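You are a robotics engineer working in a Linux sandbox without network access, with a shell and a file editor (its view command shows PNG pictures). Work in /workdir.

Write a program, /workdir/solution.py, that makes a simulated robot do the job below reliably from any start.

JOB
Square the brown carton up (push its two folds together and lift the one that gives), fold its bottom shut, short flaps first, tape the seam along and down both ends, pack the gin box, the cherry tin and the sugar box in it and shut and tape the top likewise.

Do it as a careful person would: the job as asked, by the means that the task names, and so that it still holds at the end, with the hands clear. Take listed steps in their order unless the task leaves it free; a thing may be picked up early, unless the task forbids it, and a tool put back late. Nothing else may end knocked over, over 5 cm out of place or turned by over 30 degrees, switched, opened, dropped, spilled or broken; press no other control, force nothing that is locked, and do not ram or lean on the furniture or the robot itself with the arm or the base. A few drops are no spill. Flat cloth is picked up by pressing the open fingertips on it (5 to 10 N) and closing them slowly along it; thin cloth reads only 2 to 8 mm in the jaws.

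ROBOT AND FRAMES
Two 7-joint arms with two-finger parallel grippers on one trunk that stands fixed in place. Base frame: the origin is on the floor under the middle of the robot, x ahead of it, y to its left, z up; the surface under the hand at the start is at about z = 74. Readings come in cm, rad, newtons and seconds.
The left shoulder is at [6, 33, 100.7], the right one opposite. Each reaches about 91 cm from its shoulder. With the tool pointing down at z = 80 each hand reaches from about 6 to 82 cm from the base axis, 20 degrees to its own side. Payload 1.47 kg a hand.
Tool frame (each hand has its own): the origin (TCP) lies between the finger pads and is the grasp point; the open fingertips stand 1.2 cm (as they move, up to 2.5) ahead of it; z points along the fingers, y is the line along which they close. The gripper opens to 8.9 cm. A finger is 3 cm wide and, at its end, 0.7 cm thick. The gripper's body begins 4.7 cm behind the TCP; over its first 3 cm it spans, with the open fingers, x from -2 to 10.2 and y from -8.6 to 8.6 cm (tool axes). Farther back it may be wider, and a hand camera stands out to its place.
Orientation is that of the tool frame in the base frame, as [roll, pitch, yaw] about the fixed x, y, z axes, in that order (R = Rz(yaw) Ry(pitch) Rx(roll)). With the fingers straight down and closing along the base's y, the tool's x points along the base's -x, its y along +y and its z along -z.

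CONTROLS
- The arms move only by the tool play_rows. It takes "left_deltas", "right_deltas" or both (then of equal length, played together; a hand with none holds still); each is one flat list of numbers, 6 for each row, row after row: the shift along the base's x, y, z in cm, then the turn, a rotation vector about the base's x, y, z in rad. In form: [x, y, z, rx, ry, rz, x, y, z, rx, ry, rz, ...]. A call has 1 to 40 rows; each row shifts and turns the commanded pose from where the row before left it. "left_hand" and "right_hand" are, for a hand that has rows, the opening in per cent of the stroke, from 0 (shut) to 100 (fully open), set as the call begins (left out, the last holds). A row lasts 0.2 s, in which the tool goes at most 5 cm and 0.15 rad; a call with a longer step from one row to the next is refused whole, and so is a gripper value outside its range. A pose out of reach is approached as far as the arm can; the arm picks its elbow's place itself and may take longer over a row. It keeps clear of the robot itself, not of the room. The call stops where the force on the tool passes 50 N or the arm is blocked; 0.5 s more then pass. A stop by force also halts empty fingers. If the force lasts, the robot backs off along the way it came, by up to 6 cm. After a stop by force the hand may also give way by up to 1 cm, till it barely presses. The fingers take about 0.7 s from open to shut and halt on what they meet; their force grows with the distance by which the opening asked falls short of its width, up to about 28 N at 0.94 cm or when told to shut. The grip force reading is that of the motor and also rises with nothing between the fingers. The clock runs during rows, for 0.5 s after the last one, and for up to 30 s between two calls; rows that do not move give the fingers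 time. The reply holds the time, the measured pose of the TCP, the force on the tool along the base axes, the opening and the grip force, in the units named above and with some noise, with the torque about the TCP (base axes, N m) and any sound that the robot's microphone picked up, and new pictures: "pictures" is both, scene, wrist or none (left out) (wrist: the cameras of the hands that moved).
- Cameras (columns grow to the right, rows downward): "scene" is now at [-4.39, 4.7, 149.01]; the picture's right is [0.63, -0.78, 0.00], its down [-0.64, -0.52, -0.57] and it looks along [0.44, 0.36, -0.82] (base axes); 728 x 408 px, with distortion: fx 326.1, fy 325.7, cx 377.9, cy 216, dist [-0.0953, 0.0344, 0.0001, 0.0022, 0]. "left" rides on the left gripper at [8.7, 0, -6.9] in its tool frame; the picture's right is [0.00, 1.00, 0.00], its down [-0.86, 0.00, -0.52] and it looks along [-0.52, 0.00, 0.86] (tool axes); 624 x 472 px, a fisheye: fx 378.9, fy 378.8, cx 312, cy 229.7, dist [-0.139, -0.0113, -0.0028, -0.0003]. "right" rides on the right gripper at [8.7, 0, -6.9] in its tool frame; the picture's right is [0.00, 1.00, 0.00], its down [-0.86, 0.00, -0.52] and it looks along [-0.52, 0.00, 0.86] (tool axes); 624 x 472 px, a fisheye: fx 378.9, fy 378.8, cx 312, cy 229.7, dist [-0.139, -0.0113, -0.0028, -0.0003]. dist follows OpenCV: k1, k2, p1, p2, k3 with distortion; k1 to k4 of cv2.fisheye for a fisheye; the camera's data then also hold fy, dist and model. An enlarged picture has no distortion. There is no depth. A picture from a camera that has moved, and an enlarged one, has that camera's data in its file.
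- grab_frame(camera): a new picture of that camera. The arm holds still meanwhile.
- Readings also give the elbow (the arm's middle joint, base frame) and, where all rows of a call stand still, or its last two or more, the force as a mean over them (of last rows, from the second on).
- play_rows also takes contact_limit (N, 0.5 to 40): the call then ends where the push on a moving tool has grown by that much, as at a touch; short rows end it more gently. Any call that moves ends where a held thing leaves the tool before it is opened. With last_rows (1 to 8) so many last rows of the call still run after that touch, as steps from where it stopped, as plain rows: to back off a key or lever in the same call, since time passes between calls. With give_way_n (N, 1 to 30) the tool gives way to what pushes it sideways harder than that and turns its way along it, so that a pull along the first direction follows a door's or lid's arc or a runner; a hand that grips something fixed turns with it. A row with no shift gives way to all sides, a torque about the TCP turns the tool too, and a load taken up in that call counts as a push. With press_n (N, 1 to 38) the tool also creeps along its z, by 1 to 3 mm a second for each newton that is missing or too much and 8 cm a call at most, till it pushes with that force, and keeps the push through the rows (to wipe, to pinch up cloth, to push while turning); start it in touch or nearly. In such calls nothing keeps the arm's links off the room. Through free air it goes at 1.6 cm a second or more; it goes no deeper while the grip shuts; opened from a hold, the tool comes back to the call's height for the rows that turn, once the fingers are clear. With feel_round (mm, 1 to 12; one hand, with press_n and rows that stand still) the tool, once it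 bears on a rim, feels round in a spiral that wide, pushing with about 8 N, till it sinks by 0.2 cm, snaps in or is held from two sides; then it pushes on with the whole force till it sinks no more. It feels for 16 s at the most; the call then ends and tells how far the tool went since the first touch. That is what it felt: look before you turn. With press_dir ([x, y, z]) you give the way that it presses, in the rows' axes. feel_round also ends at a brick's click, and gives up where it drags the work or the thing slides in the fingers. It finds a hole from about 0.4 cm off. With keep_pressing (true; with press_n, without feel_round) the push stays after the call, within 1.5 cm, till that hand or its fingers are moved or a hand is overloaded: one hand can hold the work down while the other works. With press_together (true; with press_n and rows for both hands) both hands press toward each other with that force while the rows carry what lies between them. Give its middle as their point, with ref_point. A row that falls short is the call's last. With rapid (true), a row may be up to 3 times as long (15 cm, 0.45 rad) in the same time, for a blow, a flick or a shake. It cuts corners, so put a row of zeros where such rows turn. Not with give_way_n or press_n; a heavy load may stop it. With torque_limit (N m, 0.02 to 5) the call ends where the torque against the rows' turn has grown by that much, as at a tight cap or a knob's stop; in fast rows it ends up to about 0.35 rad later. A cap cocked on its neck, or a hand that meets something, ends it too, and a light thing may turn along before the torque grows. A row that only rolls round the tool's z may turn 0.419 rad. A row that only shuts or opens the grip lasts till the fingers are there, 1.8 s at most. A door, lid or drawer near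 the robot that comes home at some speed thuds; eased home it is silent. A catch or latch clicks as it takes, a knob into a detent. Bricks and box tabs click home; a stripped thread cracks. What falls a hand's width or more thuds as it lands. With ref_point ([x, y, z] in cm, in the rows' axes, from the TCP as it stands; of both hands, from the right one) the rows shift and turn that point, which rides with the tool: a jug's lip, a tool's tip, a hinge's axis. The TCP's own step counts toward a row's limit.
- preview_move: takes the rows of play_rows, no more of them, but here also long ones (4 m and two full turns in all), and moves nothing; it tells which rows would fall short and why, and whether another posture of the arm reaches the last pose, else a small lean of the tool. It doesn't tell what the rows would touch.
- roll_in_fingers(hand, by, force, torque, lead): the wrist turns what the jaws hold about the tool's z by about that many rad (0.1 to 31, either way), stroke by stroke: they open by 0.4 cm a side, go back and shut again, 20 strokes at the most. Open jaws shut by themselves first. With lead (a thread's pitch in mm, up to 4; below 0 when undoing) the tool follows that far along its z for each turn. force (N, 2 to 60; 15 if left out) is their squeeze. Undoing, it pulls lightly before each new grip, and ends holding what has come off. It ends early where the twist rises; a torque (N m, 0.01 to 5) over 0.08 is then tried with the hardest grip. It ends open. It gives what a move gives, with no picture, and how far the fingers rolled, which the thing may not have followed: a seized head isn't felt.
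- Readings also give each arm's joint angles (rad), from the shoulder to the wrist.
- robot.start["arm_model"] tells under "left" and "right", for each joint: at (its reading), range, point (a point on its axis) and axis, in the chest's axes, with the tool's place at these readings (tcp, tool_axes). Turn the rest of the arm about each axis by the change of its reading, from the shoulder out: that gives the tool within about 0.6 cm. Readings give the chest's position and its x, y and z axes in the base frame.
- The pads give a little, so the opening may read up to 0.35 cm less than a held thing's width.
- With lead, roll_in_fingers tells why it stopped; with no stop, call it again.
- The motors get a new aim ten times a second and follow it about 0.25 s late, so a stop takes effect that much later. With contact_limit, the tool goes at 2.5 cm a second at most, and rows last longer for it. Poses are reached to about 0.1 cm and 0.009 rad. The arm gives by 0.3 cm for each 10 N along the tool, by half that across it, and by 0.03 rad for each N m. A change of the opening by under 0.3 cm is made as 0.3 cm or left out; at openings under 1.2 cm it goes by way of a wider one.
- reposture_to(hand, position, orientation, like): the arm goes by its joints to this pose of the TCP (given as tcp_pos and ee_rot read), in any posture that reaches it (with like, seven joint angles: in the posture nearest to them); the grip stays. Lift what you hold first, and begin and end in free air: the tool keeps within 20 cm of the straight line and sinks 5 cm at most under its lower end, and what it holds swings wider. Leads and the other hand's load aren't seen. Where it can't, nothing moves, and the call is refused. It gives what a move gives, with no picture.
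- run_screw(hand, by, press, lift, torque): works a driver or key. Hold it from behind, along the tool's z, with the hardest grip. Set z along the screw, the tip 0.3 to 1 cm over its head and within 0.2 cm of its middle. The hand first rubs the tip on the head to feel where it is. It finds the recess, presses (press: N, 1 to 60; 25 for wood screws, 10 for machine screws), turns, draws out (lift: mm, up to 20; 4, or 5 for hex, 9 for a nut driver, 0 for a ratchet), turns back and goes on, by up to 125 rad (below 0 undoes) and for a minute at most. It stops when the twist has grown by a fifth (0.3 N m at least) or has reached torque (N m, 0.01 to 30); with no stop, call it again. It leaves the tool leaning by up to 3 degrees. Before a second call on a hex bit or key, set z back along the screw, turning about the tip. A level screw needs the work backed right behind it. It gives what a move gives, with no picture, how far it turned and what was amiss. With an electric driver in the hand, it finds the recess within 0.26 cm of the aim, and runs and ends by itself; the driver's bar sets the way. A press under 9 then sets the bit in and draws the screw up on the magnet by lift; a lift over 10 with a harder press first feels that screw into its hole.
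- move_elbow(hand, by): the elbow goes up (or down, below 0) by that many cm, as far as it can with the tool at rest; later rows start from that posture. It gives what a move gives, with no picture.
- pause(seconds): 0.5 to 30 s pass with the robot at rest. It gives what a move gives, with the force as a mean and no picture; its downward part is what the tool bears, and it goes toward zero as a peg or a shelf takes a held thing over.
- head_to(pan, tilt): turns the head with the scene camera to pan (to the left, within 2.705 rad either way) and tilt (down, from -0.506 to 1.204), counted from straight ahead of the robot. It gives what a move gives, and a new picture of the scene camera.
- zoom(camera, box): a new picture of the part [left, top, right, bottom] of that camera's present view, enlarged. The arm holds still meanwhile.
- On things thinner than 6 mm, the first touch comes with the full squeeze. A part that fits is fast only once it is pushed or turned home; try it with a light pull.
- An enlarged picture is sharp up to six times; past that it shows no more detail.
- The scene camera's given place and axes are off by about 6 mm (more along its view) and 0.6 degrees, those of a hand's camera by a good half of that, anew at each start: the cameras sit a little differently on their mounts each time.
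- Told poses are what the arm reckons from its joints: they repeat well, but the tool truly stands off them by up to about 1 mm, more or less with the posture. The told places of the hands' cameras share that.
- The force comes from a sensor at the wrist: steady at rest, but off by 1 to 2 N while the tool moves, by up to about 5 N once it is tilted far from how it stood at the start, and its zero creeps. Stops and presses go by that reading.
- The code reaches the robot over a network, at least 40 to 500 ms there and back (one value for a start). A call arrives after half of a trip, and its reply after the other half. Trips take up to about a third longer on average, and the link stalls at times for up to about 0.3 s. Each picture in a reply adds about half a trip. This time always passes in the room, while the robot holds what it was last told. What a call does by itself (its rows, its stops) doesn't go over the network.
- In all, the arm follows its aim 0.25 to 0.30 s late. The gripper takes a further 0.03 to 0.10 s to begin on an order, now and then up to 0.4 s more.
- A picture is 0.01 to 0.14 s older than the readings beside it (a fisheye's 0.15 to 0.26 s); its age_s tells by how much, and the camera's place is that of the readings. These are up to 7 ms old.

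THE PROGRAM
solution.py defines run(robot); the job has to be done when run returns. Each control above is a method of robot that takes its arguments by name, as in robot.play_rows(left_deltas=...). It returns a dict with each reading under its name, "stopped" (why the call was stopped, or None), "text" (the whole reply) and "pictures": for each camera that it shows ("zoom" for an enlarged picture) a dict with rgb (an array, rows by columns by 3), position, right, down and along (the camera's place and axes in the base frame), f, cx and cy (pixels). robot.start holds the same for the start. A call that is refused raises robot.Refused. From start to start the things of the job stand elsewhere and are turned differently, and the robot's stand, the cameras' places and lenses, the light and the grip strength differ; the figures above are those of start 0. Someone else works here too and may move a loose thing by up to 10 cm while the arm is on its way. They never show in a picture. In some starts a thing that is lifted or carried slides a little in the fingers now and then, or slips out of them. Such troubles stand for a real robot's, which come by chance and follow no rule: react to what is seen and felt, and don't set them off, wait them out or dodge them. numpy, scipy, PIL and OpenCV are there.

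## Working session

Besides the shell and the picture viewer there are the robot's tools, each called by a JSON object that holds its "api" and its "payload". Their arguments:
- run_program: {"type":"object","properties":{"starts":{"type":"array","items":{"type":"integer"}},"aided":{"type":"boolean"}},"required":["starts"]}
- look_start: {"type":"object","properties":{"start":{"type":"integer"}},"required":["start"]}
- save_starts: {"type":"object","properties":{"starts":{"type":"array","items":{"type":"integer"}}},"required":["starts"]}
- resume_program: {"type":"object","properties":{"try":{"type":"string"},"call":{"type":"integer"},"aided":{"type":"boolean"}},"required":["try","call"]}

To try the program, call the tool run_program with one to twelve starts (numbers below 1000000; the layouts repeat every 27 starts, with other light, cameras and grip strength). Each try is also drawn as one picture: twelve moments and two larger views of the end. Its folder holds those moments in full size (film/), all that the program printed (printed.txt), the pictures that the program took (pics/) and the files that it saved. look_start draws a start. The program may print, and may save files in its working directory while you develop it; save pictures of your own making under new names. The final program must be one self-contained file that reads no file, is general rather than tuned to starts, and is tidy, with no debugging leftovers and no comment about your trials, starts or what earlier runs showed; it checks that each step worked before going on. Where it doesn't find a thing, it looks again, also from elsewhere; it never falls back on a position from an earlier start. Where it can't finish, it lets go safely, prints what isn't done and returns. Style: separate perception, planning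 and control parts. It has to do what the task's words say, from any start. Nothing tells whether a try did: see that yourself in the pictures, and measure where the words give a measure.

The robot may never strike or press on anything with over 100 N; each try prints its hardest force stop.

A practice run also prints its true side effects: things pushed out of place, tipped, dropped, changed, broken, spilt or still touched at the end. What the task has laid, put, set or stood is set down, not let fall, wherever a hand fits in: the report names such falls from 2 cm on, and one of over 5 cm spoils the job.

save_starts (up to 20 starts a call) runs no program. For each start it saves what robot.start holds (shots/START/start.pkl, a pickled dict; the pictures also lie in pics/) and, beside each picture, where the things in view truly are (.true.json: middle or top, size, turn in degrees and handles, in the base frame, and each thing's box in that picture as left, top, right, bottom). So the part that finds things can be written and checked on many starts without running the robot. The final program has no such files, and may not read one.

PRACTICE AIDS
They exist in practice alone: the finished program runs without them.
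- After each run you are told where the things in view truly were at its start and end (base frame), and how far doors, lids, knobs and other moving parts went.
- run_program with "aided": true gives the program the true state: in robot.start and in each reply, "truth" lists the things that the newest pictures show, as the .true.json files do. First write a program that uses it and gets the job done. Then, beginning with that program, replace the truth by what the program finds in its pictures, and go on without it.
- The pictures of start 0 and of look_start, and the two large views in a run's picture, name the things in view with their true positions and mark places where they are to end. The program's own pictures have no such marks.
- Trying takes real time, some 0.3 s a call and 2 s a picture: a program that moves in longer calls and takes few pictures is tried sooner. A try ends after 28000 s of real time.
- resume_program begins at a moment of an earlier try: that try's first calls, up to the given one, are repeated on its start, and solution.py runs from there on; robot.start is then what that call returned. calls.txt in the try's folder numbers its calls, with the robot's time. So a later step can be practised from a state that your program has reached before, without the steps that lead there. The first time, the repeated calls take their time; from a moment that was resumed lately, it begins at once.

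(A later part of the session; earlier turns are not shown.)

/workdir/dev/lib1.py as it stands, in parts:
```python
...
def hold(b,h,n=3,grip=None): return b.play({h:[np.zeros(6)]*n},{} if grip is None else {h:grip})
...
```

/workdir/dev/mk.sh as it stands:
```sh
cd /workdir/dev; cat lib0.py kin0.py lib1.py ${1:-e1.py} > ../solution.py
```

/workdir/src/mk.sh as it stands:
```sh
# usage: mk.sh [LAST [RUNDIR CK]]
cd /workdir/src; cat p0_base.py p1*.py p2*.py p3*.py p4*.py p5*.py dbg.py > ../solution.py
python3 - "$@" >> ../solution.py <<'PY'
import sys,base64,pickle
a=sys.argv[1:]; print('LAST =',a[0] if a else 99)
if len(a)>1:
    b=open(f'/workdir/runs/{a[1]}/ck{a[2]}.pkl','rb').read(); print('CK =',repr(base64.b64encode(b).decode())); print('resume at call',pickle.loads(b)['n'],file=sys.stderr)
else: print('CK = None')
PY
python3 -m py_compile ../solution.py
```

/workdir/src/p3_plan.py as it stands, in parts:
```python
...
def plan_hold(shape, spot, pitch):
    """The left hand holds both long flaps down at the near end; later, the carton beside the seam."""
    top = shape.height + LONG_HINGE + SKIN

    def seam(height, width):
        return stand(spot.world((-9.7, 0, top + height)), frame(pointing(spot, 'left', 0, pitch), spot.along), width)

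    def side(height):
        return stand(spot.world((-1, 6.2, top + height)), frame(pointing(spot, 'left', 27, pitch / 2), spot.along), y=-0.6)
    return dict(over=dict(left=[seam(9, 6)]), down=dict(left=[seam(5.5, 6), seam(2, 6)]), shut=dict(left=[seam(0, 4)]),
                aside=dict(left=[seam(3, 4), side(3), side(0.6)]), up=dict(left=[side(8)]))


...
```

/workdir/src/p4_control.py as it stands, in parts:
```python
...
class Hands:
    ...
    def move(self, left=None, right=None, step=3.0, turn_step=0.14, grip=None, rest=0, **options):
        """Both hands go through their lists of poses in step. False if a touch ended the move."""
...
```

```bash
cd /workdir && cat src/p4_control.py src/p5_job.py src/dbg.py; cat dev/p.sh
```

```text
# ================================================================ control

class Hands:
    """Moves the two hands and keeps track of the poses that they are told to hold."""

    def __init__(self, robot):
        self.robot, self.reply = robot, robot.start
        self.arms = {hand: Arm(robot.start, hand) for hand in HANDS}
        self.aim = {hand: self.pose(hand) for hand in HANDS}
        self.room = Room(front=20.0, left=max(45.0, self.pose('left')[0][1] + 8), back=62.0)
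        self.heard = ''

    def pose(self, hand):
        return (np.array(self.reply[hand + '_tcp_pos'], float),
                Rotation.from_euler('xyz', self.reply[hand + '_ee_rot']).as_matrix())

    def force(self, hand):
        return np.array(self.reply[hand + '_wrist_force'], float)

    def forces(self):
        return {hand: self.force(hand) for hand in HANDS}

    def width(self, hand):
        return self.reply[hand + '_gripper_width']

    def joints(self, hand):
        return np.array(self.reply[hand + '_joint angles'], float)

    def balls(self):
        """Balls that hold both arms as they stand."""
        return [ball for hand, arm in self.arms.items() for centres, radii in arm.balls(self.joints(hand)[None])
                for ball in zip(centres[0], radii + 1)]

    def move(self, left=None, right=None, step=3.0, turn_step=0.14, grip=None, rest=0, **options):
        """Both hands go through their lists of poses in step. False if a touch ended the move."""
        ways = {hand: way for hand, way in zip(HANDS, (left, right)) if way is not None}
        now, rows = dict(self.aim), {hand: [] for hand in ways}
        for poses in zip(*ways.values()):
            deltas = {hand: np.r_[pose[0] - now[hand][0], rotvec(pose[1] @ now[hand][1].T)]
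                      for hand, pose in zip(ways, poses)}
            count = max(max(np.linalg.norm(d[:3]) / step, np.linalg.norm(d[3:]) / turn_step) for d in deltas.values())
            count = max(1, int(np.ceil(count - 1e-6)))
            for hand, pose in zip(ways, poses):
                rows[hand] += [deltas[hand] / count] * count
                now[hand] = pose
        rows = {hand: np.array(r + [np.zeros(6)] * rest) for hand, r in rows.items()}
        for hand, width in (grip or {}).items():
            options[hand + '_hand'] = float(np.clip(width / STROKE * 100, 0, 100))
        for first in range(0, len(next(iter(rows.values()))), 40):
            part = {hand + '_deltas': r[first:first + 40].ravel().round(5).tolist() for hand, r in rows.items()}
            self.reply = self.robot.play_rows(**part, **options)
            self.heard += ' '.join(line for line in self.reply['text'].split('\n') if 'heard' in line)
            if self.reply['stopped'] or 'commanded pose' in self.reply['text']:
                self.aim = {hand: self.pose(hand) for hand in HANDS}
                log('STOP', self.reply['stopped'] or self.reply['text'])
                if 'contact_limit' in options:
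                    return False
                raise Trouble('a move was stopped: ' + str(self.reply['stopped'] or 'out of reach'))
        self.aim = now
        return True

    def go(self, hand, *way, width=None, **options):
        return self.move(**{hand: way}, grip=None if width is None else {hand: width}, **options)

    def nudge(self, hand, by, **options):
        return self.go(hand, shifted(self.aim[hand], by), **options)

    def grip(self, hand, width):
        """Opens or shuts the fingers where they are; gives the opening that they reach."""
        self.go(hand, self.aim[hand], width=width, rest=4)
        return self.width(hand)

    def press(self, hands, way, force, reach, zero=None):
        """Steps along the way till each hand pushes with the force; gives how far each went."""
        zero, gone = zero or self.forces(), dict.fromkeys(hands, 0.0)
        while True:
            missing = {hand: force + (self.force(hand) - zero[hand]) @ way for hand in hands}
            steps = {hand: min(lack / 28, 0.3) if lack > 1.5 else 0.0 for hand, lack in missing.items()}
            if not any(steps.values()):
                return gone
            gone = {hand: gone[hand] + steps[hand] for hand in hands}
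            if max(gone.values()) > reach:
                raise Trouble('there was nothing to press on')
            self.move(**{hand: [shifted(self.aim[hand], way * steps[hand])] for hand in hands})

    def margin(self, ways):
        """The least free room (cm) that the arms have on the ways, each in its best posture."""
        return min(self.arms[hand].best_posture(way, self.room)[0] for hand, way in ways.items())

    def swing(self, hand, way, obstacles):
        """Goes by the joints to the way's first pose, in a posture from which the whole way can be followed."""
        margin, q = self.arms[hand].best_posture(way, self.room, self.joints(hand), obstacles)
        log('swing', hand, margin, q)
        if margin < -3:
            raise Trouble(f'the {hand} arm has no posture for its next move')
        position, tool = way[0]
        self.reply = self.robot.reposture_to(hand=hand, position=position.tolist(), like=q.tolist(),
                                             orientation=Rotation.from_matrix(tool).as_euler('xyz').tolist())
        self.aim[hand] = self.pose(hand)
        if self.reply['stopped']:
            raise Trouble('a move was stopped: ' + str(self.reply['stopped']))


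# ================================================================ the job

class Job:
    def __init__(self, robot):
        self.hands, self.eyes = Hands(robot), Eyes(robot)
        self.things = {}                      # where the goods and the tape gun lie on the table
        self.shape, self.spot = FLAT, None    # the carton

    @property
    def room(self):
        return self.hands.room

    # ---- getting about

    def obstacles(self):
        """What an arm has to stay out of when it swings."""
        out = [Bulk(Spot(self.room.front + 45, 0, 0), (50, 200), 8)]
        if self.spot is not None:
            size = np.abs(self.shape.points).max(0)
            out.append(Bulk(self.spot, size[:2], size[2]))
        return out

    def swing(self, hand, way):
        self.hands.swing(hand, way, self.obstacles())

    def park(self, *hands):
        for hand in hands or HANDS:
            if gap(self.hands.aim[hand], PARK[hand])[0] > 2:
                self.swing(hand, [PARK[hand]])

    def choose(self, plan, choices):
        """The first choice whose plan leaves the arms enough room, or else the one that leaves most."""
        margins = []
        for choice in choices:
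            margins.append(self.hands.margin(ways_of(plan(choice))))
            if margins[-1] > 3:
                break
        log('choose', np.array(margins))
        return choices[int(np.argmax(margins))]

    def approach(self, plan, choices):
        """Brings the hands to the start of plan(choice), then makes sure that the carton is still there."""
        for _ in range(4):
            choice = self.choose(plan, choices)
            ways = ways_of(plan(choice))
            for hand in HANDS:
                if hand not in ways:
                    self.park(hand)
            for hand, way in ways.items():
                self.swing(hand, way)
            expected = self.spot
            self.find_carton()
            if self.spot.distance(expected) < 2.5 and abs(self.spot.yaw - expected.yaw) < 7:
                return plan(choice)
        raise Trouble('the carton does not stay in its place')

    # ---- looking

    def look(self, shape, near, reach=11, swing=30):
        box = near.world(block(np.ptp(shape.points, axis=0) + (2 * reach, 2 * reach, 0), shape.points.mean(0)))
        return fit([self.eyes.head(box)], shape, near, reach, swing, self.hands.balls())

    def find_carton(self):
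        spot, quality = self.look(self.shape, self.spot)
        if quality < 0.75:
            self.park()
            spot, quality = self.look(self.shape, self.spot, 20, 45)
        check(self, spot, quality)
        if quality < 0.6:
            raise Trouble('the carton is not in the state expected')
        self.spot = spot

    def find_all(self):
        """Finds the table, the flat carton, the goods and the tape gun with the head camera."""
        room = self.hands.room = find_room(self.eyes.head())
        view = self.eyes.head(block((66, 100, 6), (room.front + 23, room.left - 43, TABLE + 3)))
        deep = (room.front, room.front + 50)
        places = {name: (deep, (room.left - 32, room.left), 90) for name in GOODS}
        places[GUN] = (deep, (room.left - 88, room.left - 55), 45)
        for name, (xs, ys, swing) in places.items():
            self.things[name], quality = fit([view], SHAPES[name], search(view, SHAPES[name], xs, ys), 6, swing)
            if quality < 0.55:
                raise Trouble(f'the {name} is not to be seen')
        near = search(view, FLAT, (room.front - 8, room.back), (room.left - 80, room.left - 10))
        self.spot = fit([view], FLAT, near, 6, 45)[0]
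        return [('scene', view, name, spot.world(SHAPES[name].points.mean(0))) for name, spot in self.things.items()]

    def survey(self):
        """Finds everything, and sets the cameras right by seeing the same things from several sides."""
        self.park()
        self.eyes.aim_head()
        sightings = self.find_all()
        for hand, names in (('left', GOODS), ('right', [GUN])):
            things = {name: self.things[name] for name in names}
            for camera_side in (90, -90):
                self.swing(hand, [look_pose(things, self.room, camera_side)])
                self.hands.grip(hand, STROKE)
                view = self.eyes.wrist(hand)
                for name, near in things.items():
                    spot, quality = fit([view], SHAPES[name], near, 5, 10)
                    log('sight', hand, name, spot.x, spot.y, spot.yaw, quality)
                    if quality > 0.8:
                        sightings.append((hand, view, name, spot.world(SHAPES[name].points.mean(0))))
            self.park(hand)
        self.eyes.fix = calibrate(sightings + self.find_all())
        self.find_all()
        check_all(self)

    # ---- making up the carton

    def slide_flat(self):
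        target = flat_target(self.spot, self.room, bulks(self.things))
        log('flat', self.spot, target)
        if target is self.spot:
            return
        plan = self.approach(lambda pitch: plan_slide(self.spot, target, pitch), (0, 10, 20))
        self.hands.move(**plan['down'], grip=dict(left=0, right=0))
        gone = self.hands.press(HANDS, -Z, 6, 1.5)
        show(self.hands, f'pressed {gone}')
        self.hands.move(**{hand: [shifted(pose, Z * (0.6 - gone[hand])) for pose in way]
                           for hand, way in plan['slide'].items()}, step=1.5)
        show(self.hands, 'slid')
        self.hands.move(**plan['up'])
        self.spot = target

    def square(self):
        hands = self.hands
        plan = self.approach(lambda pitch: plan_square(self.spot, pitch), (0, 6, 12, 18))
        hands.move(**plan['down'], step=2, grip=dict(left=0, right=0))
        hands.move(**plan['push'], step=0.5)
        show(hands, 'push')
        for stage in ('lift', 'rise', 'leave', 'bend'):
            hands.move(**plan[stage], step=2.0 if stage == 'leave' else 1.0)
            show(hands, stage)
        hands.robot.pause(seconds=6)
        hands.move(**plan['back'], step=2)
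        self.shape, self.spot = Carton(LYING, OPEN, OPEN), squared_spot(self.spot)

    def tip(self, after, targets):
        """Tips the carton a quarter turn; after is its shape then."""
        hands = self.hands
        choices = [(target, pitch) for target in targets for pitch in (60, 70, 50, 78, 42)]
        chosen = []

        def plan_for(choice):
            chosen[:] = choice
            return plan_tip(self.shape, self.spot, *choice)
        plan = self.approach(plan_for, choices)
        hands.move(**plan['down'], grip=dict(left=CLAMP, right=CLAMP))
        show(hands, 'down')
        hands.move(**plan['clamp'], step=0.5)
        show(hands, 'clamp')
        hands.move(**plan['turn'], step=2, turn_step=0.1)
        show(hands, 'turn')
        hands.move(**plan['lower'], step=0.5)
        show(hands, 'lower')
        hands.move(**plan['release'], step=0.6)
        hands.move(**plan['up'])
        self.shape, self.spot = after, chosen[0]

    def stand_up(self):
        self.tip(Carton(CROSSWISE, OPEN, OPEN), [Spot(max(self.room.front + 9, 46), self.room.left - 46, 0)])

    def bend_flaps(self, plan_for, dwell, flaps):
        hands = self.hands
        plan = self.approach(plan_for, (0, 5, 10))
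        hands.move(**plan['down'], grip=dict(left=0, right=0))
        hands.move(**plan['bend'], step=0.9)
        show(hands, 'bent'); truth(hands)
        if dwell:
            hands.robot.pause(seconds=dwell)
        hands.move(**plan['back'], step=1.5)
        hands.move(**plan['up'])
        self.shape = Carton(self.shape.stance, flaps, self.shape.other_flaps)

    def fold_short_flaps(self):
        self.bend_flaps(lambda pitch: plan_short_flaps(self.shape, self.spot, pitch), 2, (90, 0))

    def fold_long_flaps(self):
        self.bend_flaps(lambda pitch: plan_long_flaps(self.shape, self.spot, pitch, (-18, 0, 15, 30, 45, 61.9, 75, 90, 98),
                                                      (80, 61.9, 45, 30)), 0, (90, 49))

    def spread_long_flaps(self):
        self.bend_flaps(lambda pitch: plan_spread(self.shape, self.spot, pitch), 0, (0, -42))

    def raise_long_flaps(self):
        self.bend_flaps(lambda pitch: plan_long_flaps(self.shape, self.spot, pitch, (-62, -45, -30, -15, 0, 15, 28), (10, -15)), 0, OPEN)

    def turn(self, stance, target):
        hands = self.hands
        after = Carton(stance, self.shape.flaps, self.shape.other_flaps)
        plan = self.approach(lambda pitch: plan_turn(after, self.spot, target, pitch), (0, 12, 24))
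        hands.move(**plan['down'], grip=dict(right=4))
        log('pinch', hands.grip('right', 0))
        hands.move(**plan['turn'], step=1.5, turn_step=0.1)
        show(hands, 'turned')
        hands.grip('right', 3)
        hands.move(**plan['up'])
        self.shape, self.spot = after, target

    def turn_for_taping(self):
        shut = Carton(LENGTHWISE, SHUT, self.shape.other_flaps)
        target = self.choose(lambda spot: {**plan_gun(self.things[GUN], shut, spot, self.room), 'hold': ways_of(plan_hold(shut, spot, 18))},
                             tape_targets(self.room, bulks(self.things)))
        self.turn(LENGTHWISE, target)

    # ---- taping

    def sight(self, hand, name):
        """Looks at a thing from the hand that hovers over it. True if it still lies where it was thought to."""
        expected = self.things[name]
        spot, quality = fit([self.eyes.wrist(hand)], SHAPES[name], expected, 3, 12)
        log('sight', name, expected, spot, quality)
        if quality < 0.75:
            self.park(hand)
            spot, quality = self.look(SHAPES[name], expected, 15, 90)
            if quality < 0.55:
                raise Trouble(f'the {name} is not to be seen')
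            self.things[name] = spot
            return False
        self.things[name] = spot
        return spot.distance(expected) < 1.5

    def gun_plan(self):
        return plan_gun(self.things[GUN], self.shape, self.spot, self.room)

    def take_gun(self):
        hands = self.hands
        for _ in range(4):
            self.swing('right', ways_of(self.gun_plan())['right'])
            hands.grip('right', 5.5)
            if self.sight('right', GUN):
                break
        plan = self.gun_plan()
        hands.move(**plan['down'], step=2)
        log('palm', hands.press(['right'], -Z, 4, 2.5), hands.grip('right', 0))
        hands.move(**plan['ready'], step=2.5, turn_step=0.1)
        show(hands, 'ready'); slip(hands)

    def roll(self, mark, zero):
        """Takes the roller to the mark and has it press there, learning how far off it is in the hand."""
        point, normal, lean, force = mark
        axes = gun_axes(self.spot, lean)
        give = gun_give(axes) @ normal
        for _ in range(8):
            self.hands.go('right', gun_pose(point + normal * ROLLER_RADIUS + self.roller_error - give * force, axes),
                          step=0.8, turn_step=0.06)
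            lack = force - (self.hands.force('right') - zero) @ normal
            log('  roll', self.spot.local(point), lean, force, 'F', self.hands.force('right') - zero, 'err', self.roller_error, self.hands.heard); self.hands.heard = ''
            self.roller_error = self.roller_error - normal * 0.8 * lack * (give @ normal)
            if abs(lack) < 0.35 * force:
                return
        raise Trouble('the roller does not bear on the carton')

    def tape(self):
        hands = self.hands
        for _ in range(1):
            pitch = self.choose(lambda pitch: plan_hold(self.shape, self.spot, pitch), (18, 26, 10))
            self.swing('left', ways_of(plan_hold(self.shape, self.spot, pitch))['left'])
            self.find_carton()
        hold, plan, track = plan_hold(self.shape, self.spot, pitch), self.gun_plan(), seam_track(self.shape, self.spot)
        hands.grip('left', 6)
        zero = hands.forces()
        hands.move(**hold['down'], step=0.8)
        hands.move(**hold['shut'], step=0.5, grip=dict(left=4))
        show(hands, 'shut')
        hands.press(['left'], -Z, 12, 1.0, zero)
        show(hands, 'held'); truth(hands)
        hands.move(**plan['enter'], step=2)
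        zero, self.roller_error = hands.force('right'), np.zeros(3)
        for mark in track['start']:
            self.roll(mark, zero)
        hands.move(**hold['aside'], step=1.5, grip=dict(left=0))
        hands.press(['left'], -Z, 10, 1.5)
        show(hands, 'aside'); truth(hands); slip(hands)
        for mark in track['finish']:
            self.roll(mark, zero)
        slip(hands)
        for mark in track['cut']:
            self.roll(mark, zero)
            if 'snap' in hands.reply['text']:
                break
        hands.move(**plan['leave'], step=2)
        hands.move(**hold['up'])
        self.shape = Carton(LENGTHWISE, SHUT, self.shape.other_flaps)

    def return_gun(self):
        hands = self.hands
        plan = self.gun_plan()
        hands.move(**plan['home'], step=2.5, turn_step=0.1)
        slip(hands)
        log('down', hands.press(['right'], -Z, 4, 4))
        hands.grip('right', 5.5)
        hands.move(**plan['over'])
        self.sight('right', GUN)


STEPS = ['survey', 'slide_flat', 'square', 'stand_up', 'fold_short_flaps', 'turn_for_taping', 'fold_long_flaps', 'take_gun', 'tape', 'return_gun', 'find_carton']
import pickle, base64, time, traceback
np.set_printoptions(precision=2,suppress=True,linewidth=200)
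def _f(x):
    if isinstance(x,(float,np.floating)): return round(float(x),2)
    if isinstance(x,Spot): return '(%.1f %.1f %.1f)'%(x.x,x.y,x.yaw)
    return x
def log(*a): print(*[_f(x) for x in a])
def show(h,tag=''):
    L=h.reply
    print(tag,'t',L['time_s'],*[f"| {k[0]} {L[k+'_tcp_pos']} F{L[k+'_wrist_force']} w{L[k+'_gripper_width']}" for k in HANDS])
def _T(r): return {t['name']:t for t in r.get('truth',[])}
def _tl(T):
    s=' '.join(f"{n[13:].replace(' flap','').replace('bottom','B').replace('top','T').replace(' ','').replace('wall','W').replace('front','f').replace('back','b').replace('left','l').replace('right','r')}={t['now']:.0f}" for n,t in sorted(T.items()) if 'now' in t and abs(t['now'])>1.5)
    c=T.get('brown carton'); return s+' | '+str(c and (c['centre'],c['yaw'],c['tilt']))
def truth(h,tag='',cam='scene',quiet=False):
    if not AIDED[0]: return {}
    T=_T(h.robot.grab_frame(camera=cam))
    if not quiet: print('  #',tag,_tl(T))
    return T
def check(job,spot,quality):
    T=_T(job.eyes.robot.last); o=''
    W=[T.get('brown carton'+n) for n in ('',' back wall',' left wall',' right wall')]
    for a,b in ((0,1),(2,3)):
        if W[a] and W[b] and job.shape is not FLAT:
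            c=(np.array(W[a]['centre'])+W[b]['centre'])/2; o='err %.2f %.2f z%.1f yaw %.1f'%(spot.x-c[0],spot.y-c[1],c[2],wrap(spot.yaw-bearing(np.array(W[a]['centre'])-W[b]['centre']),90))
    if job.shape is FLAT and W[0]:
        y=W[0]['yaw']; c=np.array(W[0]['centre'])+heading(y)*8.1; o='err %.2f %.2f yaw %.1f'%(spot.x-c[0],spot.y-c[1],wrap(spot.yaw-y,90))
    log('carton',job.spot,'->',spot,quality,o,_tl(T).split('|')[0] if T else '')
def check_all(job):
    T=_T(job.eyes.robot.last); log('room',job.room,'fix',*job.eyes.fix.values())
    for n,p in job.things.items():
        t=T.get('red '+n if n==GUN else n)
        if t: b=t['handles'][0] if n==GUN else t['centre']; log(' ',n,p,'err',p.x-b[0],p.y-b[1],wrap(p.yaw-t['yaw'],SHAPES[n].period))
    check(job,job.spot,0)
def slip(h):
    if not AIDED[0]: return
    t=_T(h.robot.grab_frame(camera='right')).get('red tape gun')
    if not t: print('  slip: no gun'); return
    p,R=h.pose('right'); F=R@GRASP_AXES.T
    c=F.T@(np.array(t['centre'])-p)+GRASP; g=F.T@(np.array(t['handles'][0])-p)+GRASP; d=c-g
    print('  slip h',g,'about v %.1f about w %.1f'%(np.degrees(np.arctan2(d[2],d[0])),np.degrees(np.arctan2(d[1],d[0]))-10.4))
AIDED=[False]
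class Proxy:
    def __init__(s,robot,n): s.r=robot; s.n=n; s.start=s.last=robot.start; s.Refused=robot.Refused; AIDED[0]='truth' in robot.start
    def __getattr__(s,k):
        f=getattr(s.r,k)
        def g(**kw):
            s.n+=1; s.last=f(**kw); return s.last
        return g
def run(robot):
    robot=Proxy(robot,0); job=Job(robot); first=0
    if CK:
        ck=pickle.loads(base64.b64decode(CK)); robot.n=ck['n']; first=ck['k']+1
        mk=lambda v: Spot(*v)
        job.things={n:mk(v) for n,v in ck['things'].items()}; job.spot=mk(ck['spot']); job.shape=FLAT if ck['shape'] is None else Carton(*ck['shape'])
        job.hands.room=Room(*ck['room']); job.hands.aim=ck['aim']; job.eyes.fix=ck['fix']; job.eyes.wide=dict(ck['wide'],rgb=np.zeros(ck['wide']['rgb'],np.uint8))
        for k,v in ck['more'].items(): setattr(job,k,v)
    for k in range(first,len(STEPS)):
        name=STEPS[k]; t0=time.time(); print('==',k,name)
        try: eval('job.'+name+('' if '(' in name else '()'))
        except Exception: traceback.print_exc(limit=-3,file=__import__('sys').stdout); truth(job.hands,'FAILED'); return
        t=lambda p:(p.x,p.y,p.yaw)
        pickle.dump(dict(n=robot.n,k=k,things={n:t(p) for n,p in job.things.items()},spot=t(job.spot),shape=None if job.shape is FLAT else (job.shape.stance,job.shape.flaps,job.shape.other_flaps),
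            room=tuple(vars(job.room).values()),aim=job.hands.aim,fix=job.eyes.fix,wide={**{a:b for a,b in job.eyes.wide.items() if a!='rgb'},'rgb':job.eyes.wide['rgb'].shape},
            more={a:b for a,b in vars(job).items() if isinstance(b,(int,float,str,list,set))}),open(f'ck{k}.pkl','wb'))
        print('== done',k,name,'call',robot.n,'sim',job.hands.reply['time_s'],'real %.0f'%(time.time()-t0))
        if k==LAST: break
# p.sh [FROMSTEP]: printed of the newest run
f=$(ls -dt /workdir/runs/*/ | head -1)printed.txt; awk -v k="== ${1:-0} " 'index($0,k)==1{f=1} f||k=="== 0 "' $f | cut -c1-${2:-175}
```

```bash
cd /workdir && sh src/mk.sh 99 040_start20 6
```

```text
resume at call 80
```

{"api": "resume_program", "payload": {"try": "runs/040_start20", "call": 80, "aided": true}}

```text
start 20: the program ran to its end; ended at 236 s after 44 calls; force stops 0; side effects: kit taper is still touched; picture: runs/041_start20/film.png
truly, at the start (base frame, cm): brown carton middle [56.8, 16.0, 74.2], turned -90.0 degrees; gin box middle [68.8, 40.5, 75.7], turned -85.0 degrees; brown carton inside top [52.3, 16.0, 82.3], turned -90.0 degrees; cherry tin middle [59.5, 36.7, 76.0], turned -126.0 degrees; sugar box middle [41.7, 36.4, 75.7], turned 83.0 degrees; brown carton back wall middle [56.8, 0.0, 75.1], turned to 178.0 degrees (shut 90.0, open 0.0); brown carton back bottom flap middle [47.7, 0.0, 75.1], turned to 0.0 degrees (shut 90.0, open 0.0); brown carton back top flap middle [65.9, 0.0, 75.1], turned to 0.0 degrees (shut 90.0, open 0.0); red tape gun middle [61.7, -21.8, 76.9], turned -2.0 degrees; brown carton front bottom flap middle [47.7, 16.0, 74.2], turned to 0.0 degrees (shut 90.0, open 0.0); brown carton left wall middle [56.8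, 20.0, 74.8], turned to 2.0 degrees (shut 90.0, open 0.0); brown carton left bottom flap middle [48.1, 20.0, 74.8], turned to 0.0 degrees (shut 90.0, open 0.0); brown carton front top flap middle [65.9, 16.0, 74.2], turned to 0.0 degrees (shut 90.0, open 0.0); brown carton left top flap middle [65.5, 20.0, 74.8], turned to 0.0 degrees (shut 90.0, open 0.0)
truly, at the end (base frame, cm): brown carton middle [50.2, -2.3, 87.1], turned 1.0 degrees; gin box middle [68.8, 40.5, 75.7], turned -85.0 degrees; brown carton inside top [50.1, 5.8, 91.6], turned 1.0 degrees; cherry tin middle [59.5, 36.7, 76.0], turned -126.0 degrees; sugar box middle [41.7, 36.4, 75.7], turned 83.0 degrees; brown carton left bottom flap middle [42.3, 5.6, 91.8], turned to 90.0 degrees (shut 90.0, open 0.0); red tape gun middle [58.6, 6.9, 108.5], turned 3.0 degrees; brown carton left wall middle [38.2, 5.7, 87.1], turned to 87.8 degrees (shut 90.0, open 0.0); brown carton front bottom flap middle [50.2, 1.7, 92.2], turned to 90.3 degrees (shut 90.0, open 0.0); brown carton back bottom flap middle [50.6, 10.0, 92.2], turned to 90.3 degrees (shut 90.0, open 0.0); brown carton back wall middle [50.5, 14.0, 87.1], turned to 92.2 degrees (shut 90.0, open 0.0); brown carton left top flap middle [38.2, 5.7, 78.4], turned to 0.0 degrees (shut 90.0, open 0.0); brown carton right bottom flap middle [58.5, 6.1, 91.8], turned to 90.0 degrees (shut 90.0, open 0.0); brown carton front top flap middle [50.2, -2.2, 78.0], turned to 1.9 degrees (shut 90.0, open 0.0); brown carton back top flap middle [50.5, 14.1, 78.0], turned to -0.9 degrees (shut 90.0, open 0.0); brown carton right wall middle [62.6, 6.0, 87.1], turned to 87.8 degrees (shut 90.0, open 0.0)
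truly, parts that move: brown carton back wall turns from 90 (shut) to 0 (open) degrees: 178 at the start, 45 to 178 on the way, 92.2 at the end; brown carton back bottom flap turns from 90 (shut) to 0 (open) degrees: 0 at the start, 0 to 90.3 on the way, 90.3 at the end; brown carton back top flap turns from 90 (shut) to 0 (open) degrees: 0 at the start, -0.9 to 0.8 on the way, -0.9 at the end; brown carton front bottom flap turns from 90 (shut) to 0 (open) degrees: 0 at the start, -0.3 to 90.3 on the way, 90.3 at the end; brown carton left wall turns from 90 (shut) to 0 (open) degrees: 2 at the start, 2 to 135 on the way, 87.8 at the end; brown carton left bottom flap turns from 90 (shut) to 0 (open) degrees: 0 at the start, 0 to 150.7 on the way, 90 at the end; brown carton front top flap turns from 90 (shut) to 0 (open) degrees: 0 at the start, 0 to 1.9 on the way, 1.9 at the end; brown carton left top flap turns from 90 (shut) to 0 (open) degrees: 0 at the start, 0 to 0 on the way, 0 at the end
== 7 take_gun
swing right 5.1 [ 0.08  0.14  0.04  2.3  -2.21  0.13  2.31]
sight tape gun (52.6 -23.3 -1.6) (52.5 -23.3 -1.4) 0.96
palm {'right': np.float64(1.7035714285714283)} 2.21
ready t 199.3 | l [50.22, 13.33, 105.86] F[-0.5, 0.2, 0.1] w0.0 | r [61.23, -8.03, 117.37] F[0.0, -0.6, -3.1] w2.21
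  slip h [ 0.15  0.1  -0.05] about v -0.7 about w -0.5
== done 7 take_gun call 99 sim 199.3 real 59
== 8 tape
choose [6.95]
swing left 6.95 [ 0.46 -0.33  0.27  2.24 -0.15  1.    0.82]
carton (50.4 6.1 1.2) -> (50.7 6.2 0.7) 0.98 err 0.33 0.12 z87.1 yaw 1.7 bB=46 bW=92 fB=46 lB=89 lW=88 
shut t 209.2 | l [40.36, 5.96, 95.63] F[0.0, 0.9, 8.8] w4.0 | r [61.21, -8.05, 117.35] F[0.4, -0.6, -3.4] w2.21
held t 217.4 | l [40.35, 5.96, 95.05] F[-2.5, 1.0, 11.5] w4.03 | r [61.2, -8.05, 117.35] F[0.3, -0.8, -3.4] w2.21
  #  bB=90 bW=92 fB=90 lB=90 lW=88 | ([50.2, -2.2, 87.1], 1.0, 90)
  roll [12.38  0.   12.88] 7 3.2 F [ 2.6 -0.5  0.1] err [0. 0. 0.] 
  roll [12.38  0.   15.38] 7 3.2 F [ 3.  -0.4  0. ] err [-0.11 -0.    0.  ] 
  roll [12.38  0.   17.98] 7 3.2 F [ 3.  -0.3 -0.1] err [-0.14 -0.    0.  ] 
  roll [12.23  0.   18.23] 8 3.5 F [ 2.3 -0.1  2.6] err [-0.18 -0.    0.  ] heard: rip
  roll [12.23  0.   18.28] 10 4.5 F [ 2.7 -0.3  2.5] err [-0.2  -0.   -0.02] 
  roll [11.98  0.   18.38] 12 7 F [-0.1 -0.5  6.4] err [-0.25 -0.   -0.09] 
  roll [ 9.5   0.   18.38] 12 8 F [ 0.9 -0.3  7.7] err [-0.25 -0.   -0.11] heard: rip
  roll [ 6.5   0.   18.38] 12 8 F [ 0.9 -0.2  7.5] err [-0.25 -0.   -0.12] heard: rip
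STOP stopped in row 3 (left hand): the held thing left the tool; the commanded pose is now the measured one
Traceback (most recent call last):
  File "<string>", line 1, in <module>
  File "solution.py", line 1185, in tape
    hands.move(**hold['aside'], step=1.5, grip=dict(left=0))
    ~~~~~~~~~~^^^^^^^^^^^^^^^^^^^^^^^^^^^^^^^^^^^^^^^^^^^^^^
  File "solution.py", line 867, in move
    raise Trouble('a move was stopped: ' + str(self.reply['stopped'] or 'out of reach'))
<run_path>.Trouble: a move was stopped: stopped in row 3 (left hand): the held thing left the tool; the commanded pose is now the measured one
  # FAILED bB=90 bW=92 fB=90 fT=2 lB=90 lW=88 | ([50.2, -2.3, 87.1], 1.0, 90)
```

```bash
cd /workdir && python3 - <<'E'
import re
p='src/p3_plan.py'; s=open(p).read()
s=s.replace("aside=dict(left=[seam(3, 4), side(3), side(0.6)]), up=dict(left=[side(8)]))","lift=dict(left=[seam(3, 4)]), aside=dict(left=[side(3), side(0.6)]), up=dict(left=[side(8)]))")
open(p,'w').write(s)
p='src/p5_job.py'; s=open(p).read()
s=s.replace("        hands.move(**hold['aside'], step=1.5, grip=dict(left=0))\n","        hands.move(**hold['lift'], step=1.0, grip=dict(left=4.6))\n        hands.move(**hold['aside'], step=1.5, grip=dict(left=0))\n")
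open(p,'w').write(s)
E
sh src/mk.sh 99 041_start20 7
```

```text
resume at call 99
```

{"api": "resume_program", "payload": {"try": "runs/041_start20", "call": 99, "aided": true}}

```text
start 20: the program ran to its end; ended at 327 s after 96 calls; force stops 0; side effects: none; picture: runs/042_start20/film.png
truly, at the start (base frame, cm): brown carton middle [56.8, 16.0, 74.2], turned -90.0 degrees; gin box middle [68.8, 40.5, 75.7], turned -85.0 degrees; brown carton inside top [52.3, 16.0, 82.3], turned -90.0 degrees; cherry tin middle [59.5, 36.7, 76.0], turned -126.0 degrees; sugar box middle [41.7, 36.4, 75.7], turned 83.0 degrees; brown carton back wall middle [56.8, 0.0, 75.1], turned to 178.0 degrees (shut 90.0, open 0.0); brown carton back bottom flap middle [47.7, 0.0, 75.1], turned to 0.0 degrees (shut 90.0, open 0.0); brown carton back top flap middle [65.9, 0.0, 75.1], turned to 0.0 degrees (shut 90.0, open 0.0); red tape gun middle [61.7, -21.8, 76.9], turned -2.0 degrees; brown carton front bottom flap middle [47.7, 16.0, 74.2], turned to 0.0 degrees (shut 90.0, open 0.0); brown carton left wall middle [56.8, 20.0, 74.8], turned to 2.0 degrees (shut 90.0, open 0.0); brown carton left bottom flap middle [48.1, 20.0, 74.8], turned to 0.0 degrees (shut 90.0, open 0.0); brown carton front top flap middle [65.9, 16.0, 74.2], turned to 0.0 degrees (shut 90.0, open 0.0); brown carton left top flap middle [65.5, 20.0, 74.8], turned to 0.0 degrees (shut 90.0, open 0.0)
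truly, at the end (base frame, cm): brown carton middle [51.7, -1.9, 87.1], turned 5.0 degrees; gin box middle [68.8, 40.5, 75.7], turned -85.0 degrees; brown carton inside top [51.0, 6.3, 91.6], turned 5.0 degrees; cherry tin middle [59.5, 36.7, 76.0], turned -126.0 degrees; sugar box middle [41.7, 36.4, 75.7], turned 83.0 degrees; brown carton back bottom flap middle [51.3, 10.4, 92.2], turned to 90.2 degrees (shut 90.0, open 0.0); red tape gun middle [61.9, -21.6, 76.9], turned -2.0 degrees; brown carton left bottom flap middle [43.3, 5.5, 91.8], turned to 89.9 degrees (shut 90.0, open 0.0); brown carton front bottom flap middle [51.4, 2.2, 92.2], turned to 90.0 degrees (shut 90.0, open 0.0); brown carton back wall middle [50.9, 14.5, 87.1], turned to 92.2 degrees (shut 90.0, open 0.0); brown carton right bottom flap middle [59.4, 7.1, 91.8], turned to 89.9 degrees (shut 90.0, open 0.0); brown carton left wall middle [39.2, 5.3, 87.1], turned to 87.8 degrees (shut 90.0, open 0.0); brown carton right wall middle [63.5, 7.3, 87.1], turned to 87.8 degrees (shut 90.0, open 0.0); brown carton front top flap middle [51.7, -1.8, 78.0], turned to 0.8 degrees (shut 90.0, open 0.0); brown carton back top flap middle [50.9, 14.5, 78.0], turned to -0.2 degrees (shut 90.0, open 0.0); brown carton left top flap middle [39.2, 5.3, 78.4], turned to 0.0 degrees (shut 90.0, open 0.0)
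truly, parts that move: brown carton back wall turns from 90 (shut) to 0 (open) degrees: 178 at the start, 92.1 to 178 on the way, 92.2 at the end; brown carton back bottom flap turns from 90 (shut) to 0 (open) degrees: 0 at the start, 0 to 90.3 on the way, 90.2 at the end; brown carton back top flap turns from 90 (shut) to 0 (open) degrees: 0 at the start, -0.5 to 0.7 on the way, -0.2 at the end; brown carton front bottom flap turns from 90 (shut) to 0 (open) degrees: 0 at the start, 0 to 90.3 on the way, 90 at the end; brown carton left wall turns from 90 (shut) to 0 (open) degrees: 2 at the start, 2 to 87.9 on the way, 87.8 at the end; brown carton left bottom flap turns from 90 (shut) to 0 (open) degrees: 0 at the start, 0 to 90 on the way, 89.9 at the end; brown carton front top flap turns from 90 (shut) to 0 (open) degrees: 0 at the start, 0 to 1.2 on the way, 0.8 at the end; brown carton left top flap turns from 90 (shut) to 0 (open) degrees: 0 at the start, 0 to 0 on the way, 0 at the end
8] 50 3.5 F [-3.  -0.5 -0.3] err [ 0.26  0.   -0.14] 
  roll [-12.38   0.    13.38] 50 3.5 F [-2.9 -0.4  0.1] err [ 0.3   0.   -0.14] 
  roll [-12.38   0.    11.38] 50 3.5 F [-3.2 -0.6 -0.1] err [ 0.36  0.01 -0.14] 
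  slip h [ 0.09  0.1  -0.05] about v -1.1 about w -0.7
  roll [-12.38   0.    11.38] 45 3.5 F [-5.3 -0.9  0.9] err [ 0.38  0.01 -0.14] 
  roll [-12.38   0.    11.38] 45 3.5 F [-1.5 -0.7 -0.5] err [ 0.2   0.   -0.14] 
  roll [-12.38   0.    11.38] 45 3.5 F [-3.5 -0.7  0.1] err [ 0.4   0.01 -0.14] 
  roll [-12.38   0.    11.38] 42 3.5 F [-4.6 -1.   1.6] err [ 0.4   0.01 -0.14] 
  roll [-12.38   0.    11.38] 39 3.5 F [-7.3 -1.4  3. ] err [ 0.28  0.   -0.14] 
  roll [-12.38   0.    11.38] 39 3.5 F [-0.2 -0.4  0.1] err [-0.16 -0.   -0.14] 
  roll [-12.38   0.    11.38] 39 3.5 F [-6.6 -1.   2.1] err [ 0.22  0.   -0.14] 
  roll [-12.38   0.    11.38] 39 3.5 F [-0.5 -0.4  0.1] err [-0.14 -0.   -0.14] 
  roll [-12.38   0.    11.38] 39 3.5 F [-6.  -0.7  1.9] err [ 0.2   0.   -0.14] 
  roll [-12.38   0.    11.38] 39 3.5 F [-1.9 -0.7  0.4] err [-0.09 -0.   -0.14] 
  roll [-12.38   0.    11.38] 39 3.5 F [-4.5 -0.7  2.2] err [ 0.1   0.   -0.14] 
  roll [-12.38   0.    11.38] 36 3.5 F [-7.2 -1.3  2.7] err [-0.02 -0.   -0.14] 
  roll [-12.38   0.    11.38] 36 3.5 F [-0.4 -0.6  0. ] err [-0.48 -0.01 -0.14] 
  roll [-12.38   0.    11.38] 36 3.5 F [-5.7 -1.   2.4] err [-0.1  -0.   -0.14] 
  roll [-12.38   0.    11.38] 36 3.5 F [-1.8 -0.3  0.9] err [-0.37 -0.01 -0.14] 
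  roll [-12.38   0.    11.38] 36 3.5 F [-3.9 -0.1  2. ] err [-0.16 -0.   -0.14] 
  roll [-12.38   0.    11.38] 33 3.5 F [-7.7 -0.9  4.3] err [-0.21 -0.   -0.14] 
  roll [-12.38   0.    11.38] 33 3.5 F [-1.5 -0.5  1.2] err [-0.76 -0.01 -0.14] 
  roll [-12.38   0.    11.38] 33 3.5 F [-4.1 -0.7  2. ] err [-0.5  -0.01 -0.14] 
  roll [-12.38   0.    11.38] 30 3.5 F [-7.  -1.7  4.4] err [-0.58 -0.01 -0.14] 
  roll [-12.38   0.    11.38] 30 3.5 F [-1.2 -0.3  0.7] err [-1.07 -0.02 -0.14] 
  roll [-12.38   0.    11.38] 30 3.5 F [-3.9 -0.8  2.5] err [-0.75 -0.01 -0.14] 
== done 8 tape call 172 sim 298.6 real 257
== 9 return_gun
  slip h [ 0.16  0.01 -0.1 ] about v -0.9 about w -0.4
down {'right': np.float64(2.389285714285714)}
sight tape gun (52.5 -23.3 -1.4) (52.8 -23.0 -1.6) 0.96
== done 9 return_gun call 194 sim 325.9 real 68
== 10 find_carton
carton (50.7 6.3 0.8) -> (51.4 6.4 4.9) 0.97 err 0.10 0.13 z87.1 yaw 0.2 bB=90 bW=92 fB=90 lB=90 lW=88 rB=90 rW=88 
== done 10 find_carton call 195 sim 325.9 real 2
```

```bash
cd /workdir && sh dev/p.sh 8 130 | sed -n 13,32p; ls runs/042_start20/ runs/042_start20/pics runs/042_start20/film; grep -c . runs/042_start20/calls.txt
```

```text
  roll [11.98 -0.   18.38] 12 7 F [0.6 0.  5.8] err [-0.29 -0.   -0.04] 
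  roll [ 9.5  -0.   18.38] 12 8 F [0.9 0.1 7.6] err [-0.29 -0.   -0.07] heard: rip
  roll [ 6.5  -0.   18.38] 12 8 F [ 0.9 -0.1  7.5] err [-0.29 -0.   -0.09] heard: rip
aside t 241.7 | l [49.25, 13.02, 94.74] F[-4.5, 0.7, 9.8] w0.0 | r [55.75, 6.97, 113.02] F[1.3, -0.7, 4.0] w2.21
  #  bB=90 bW=92 fB=90 lB=90 lW=88 | ([50.2, -2.2, 87.1], 1.0, 90)
  slip h [ 0.11 -0.04 -0.07] about v -0.6 about w 0.9
  roll [ 3.    0.   18.38] 20 6 F [ 0.9 -0.5  7. ] err [-0.29 -0.   -0.1 ] heard: rip
  roll [-2.    0.   18.38] 32 5 F [ 0.9 -0.2  6.8] err [-0.29 -0.   -0.06] heard: rip
  roll [-2.    0.   18.38] 32 5 F [ 1.2 -0.1  6.2] err [-0.29 -0.    0.06] 
  roll [-7.    0.   18.38] 44 4.2 F [ 1.1 -0.4  5. ] err [-0.29 -0.    0.14] heard: rip, rip
  roll [-11.78   0.    18.38] 50 4 F [ 0.5 -0.8  5.6] err [-0.29 -0.    0.22] heard: rip
  roll [-11.78   0.    18.38] 50 4 F [ 0.9 -0.6  3.1] err [-0.29 -0.    0.4 ] 
  roll [-12.23   0.    18.28] 50 3.5 F [ 0.4 -0.5 -0.1] err [-0.29 -0.    0.3 ] 
  roll [-12.23   0.    18.28] 50 3.5 F [ 0.4 -0.6 -0.2] err [-0.21 -0.    0.16] 
  roll [-12.23   0.    18.28] 50 3.5 F [-1.2 -0.6  0.7] err [-0.13 -0.    0.02] 
  roll [-12.23   0.    18.28] 50 3.5 F [-1.9 -0.3  1.3] err [-0.09 -0.   -0.06] 
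  roll [-12.23   0.    18.28] 50 3.5 F [-2.1 -0.5  2. ] err [-0.06 -0.   -0.11] 
  roll [-12.23   0.    18.23] 50 3.5 F [-2.9 -0.4  2.7] err [-0.04 -0.   -0.14] 
  roll [-12.38   0.    17.78] 50 3.5 F [-1.  -0.5 -0.3] err [-0.05 -0.   -0.14] heard: rip
  roll [-12.38   0.    17.78] 50 3.5 F [-2.4 -0.2 -0.3] err [ 0.17  0.   -0.14] 
runs/042_start20/:
calls.txt
ck10.pkl
ck8.pkl
ck9.pkl
film
film.png
pics
printed.txt
solution.py

runs/042_start20/film:
00_167s.png
01_177s.png
02_199s.png
03_210s.png
04_215s.png
05_227s.png
06_242s.png
07_256s.png
08_270s.png
09_285s.png
10_321s.png
11_327s.png

runs/042_start20/pics:
131_right.json
131_right.png
133_zoom.json
133_zoom.png
144_scene.json
144_scene.png
164_scene.json
164_scene.png
165_right.json
165_right.png
184_right.json
184_right.png
213_right.json
213_right.png
234_right.json
234_right.png
235_zoom.json
235_zoom.png
195
```

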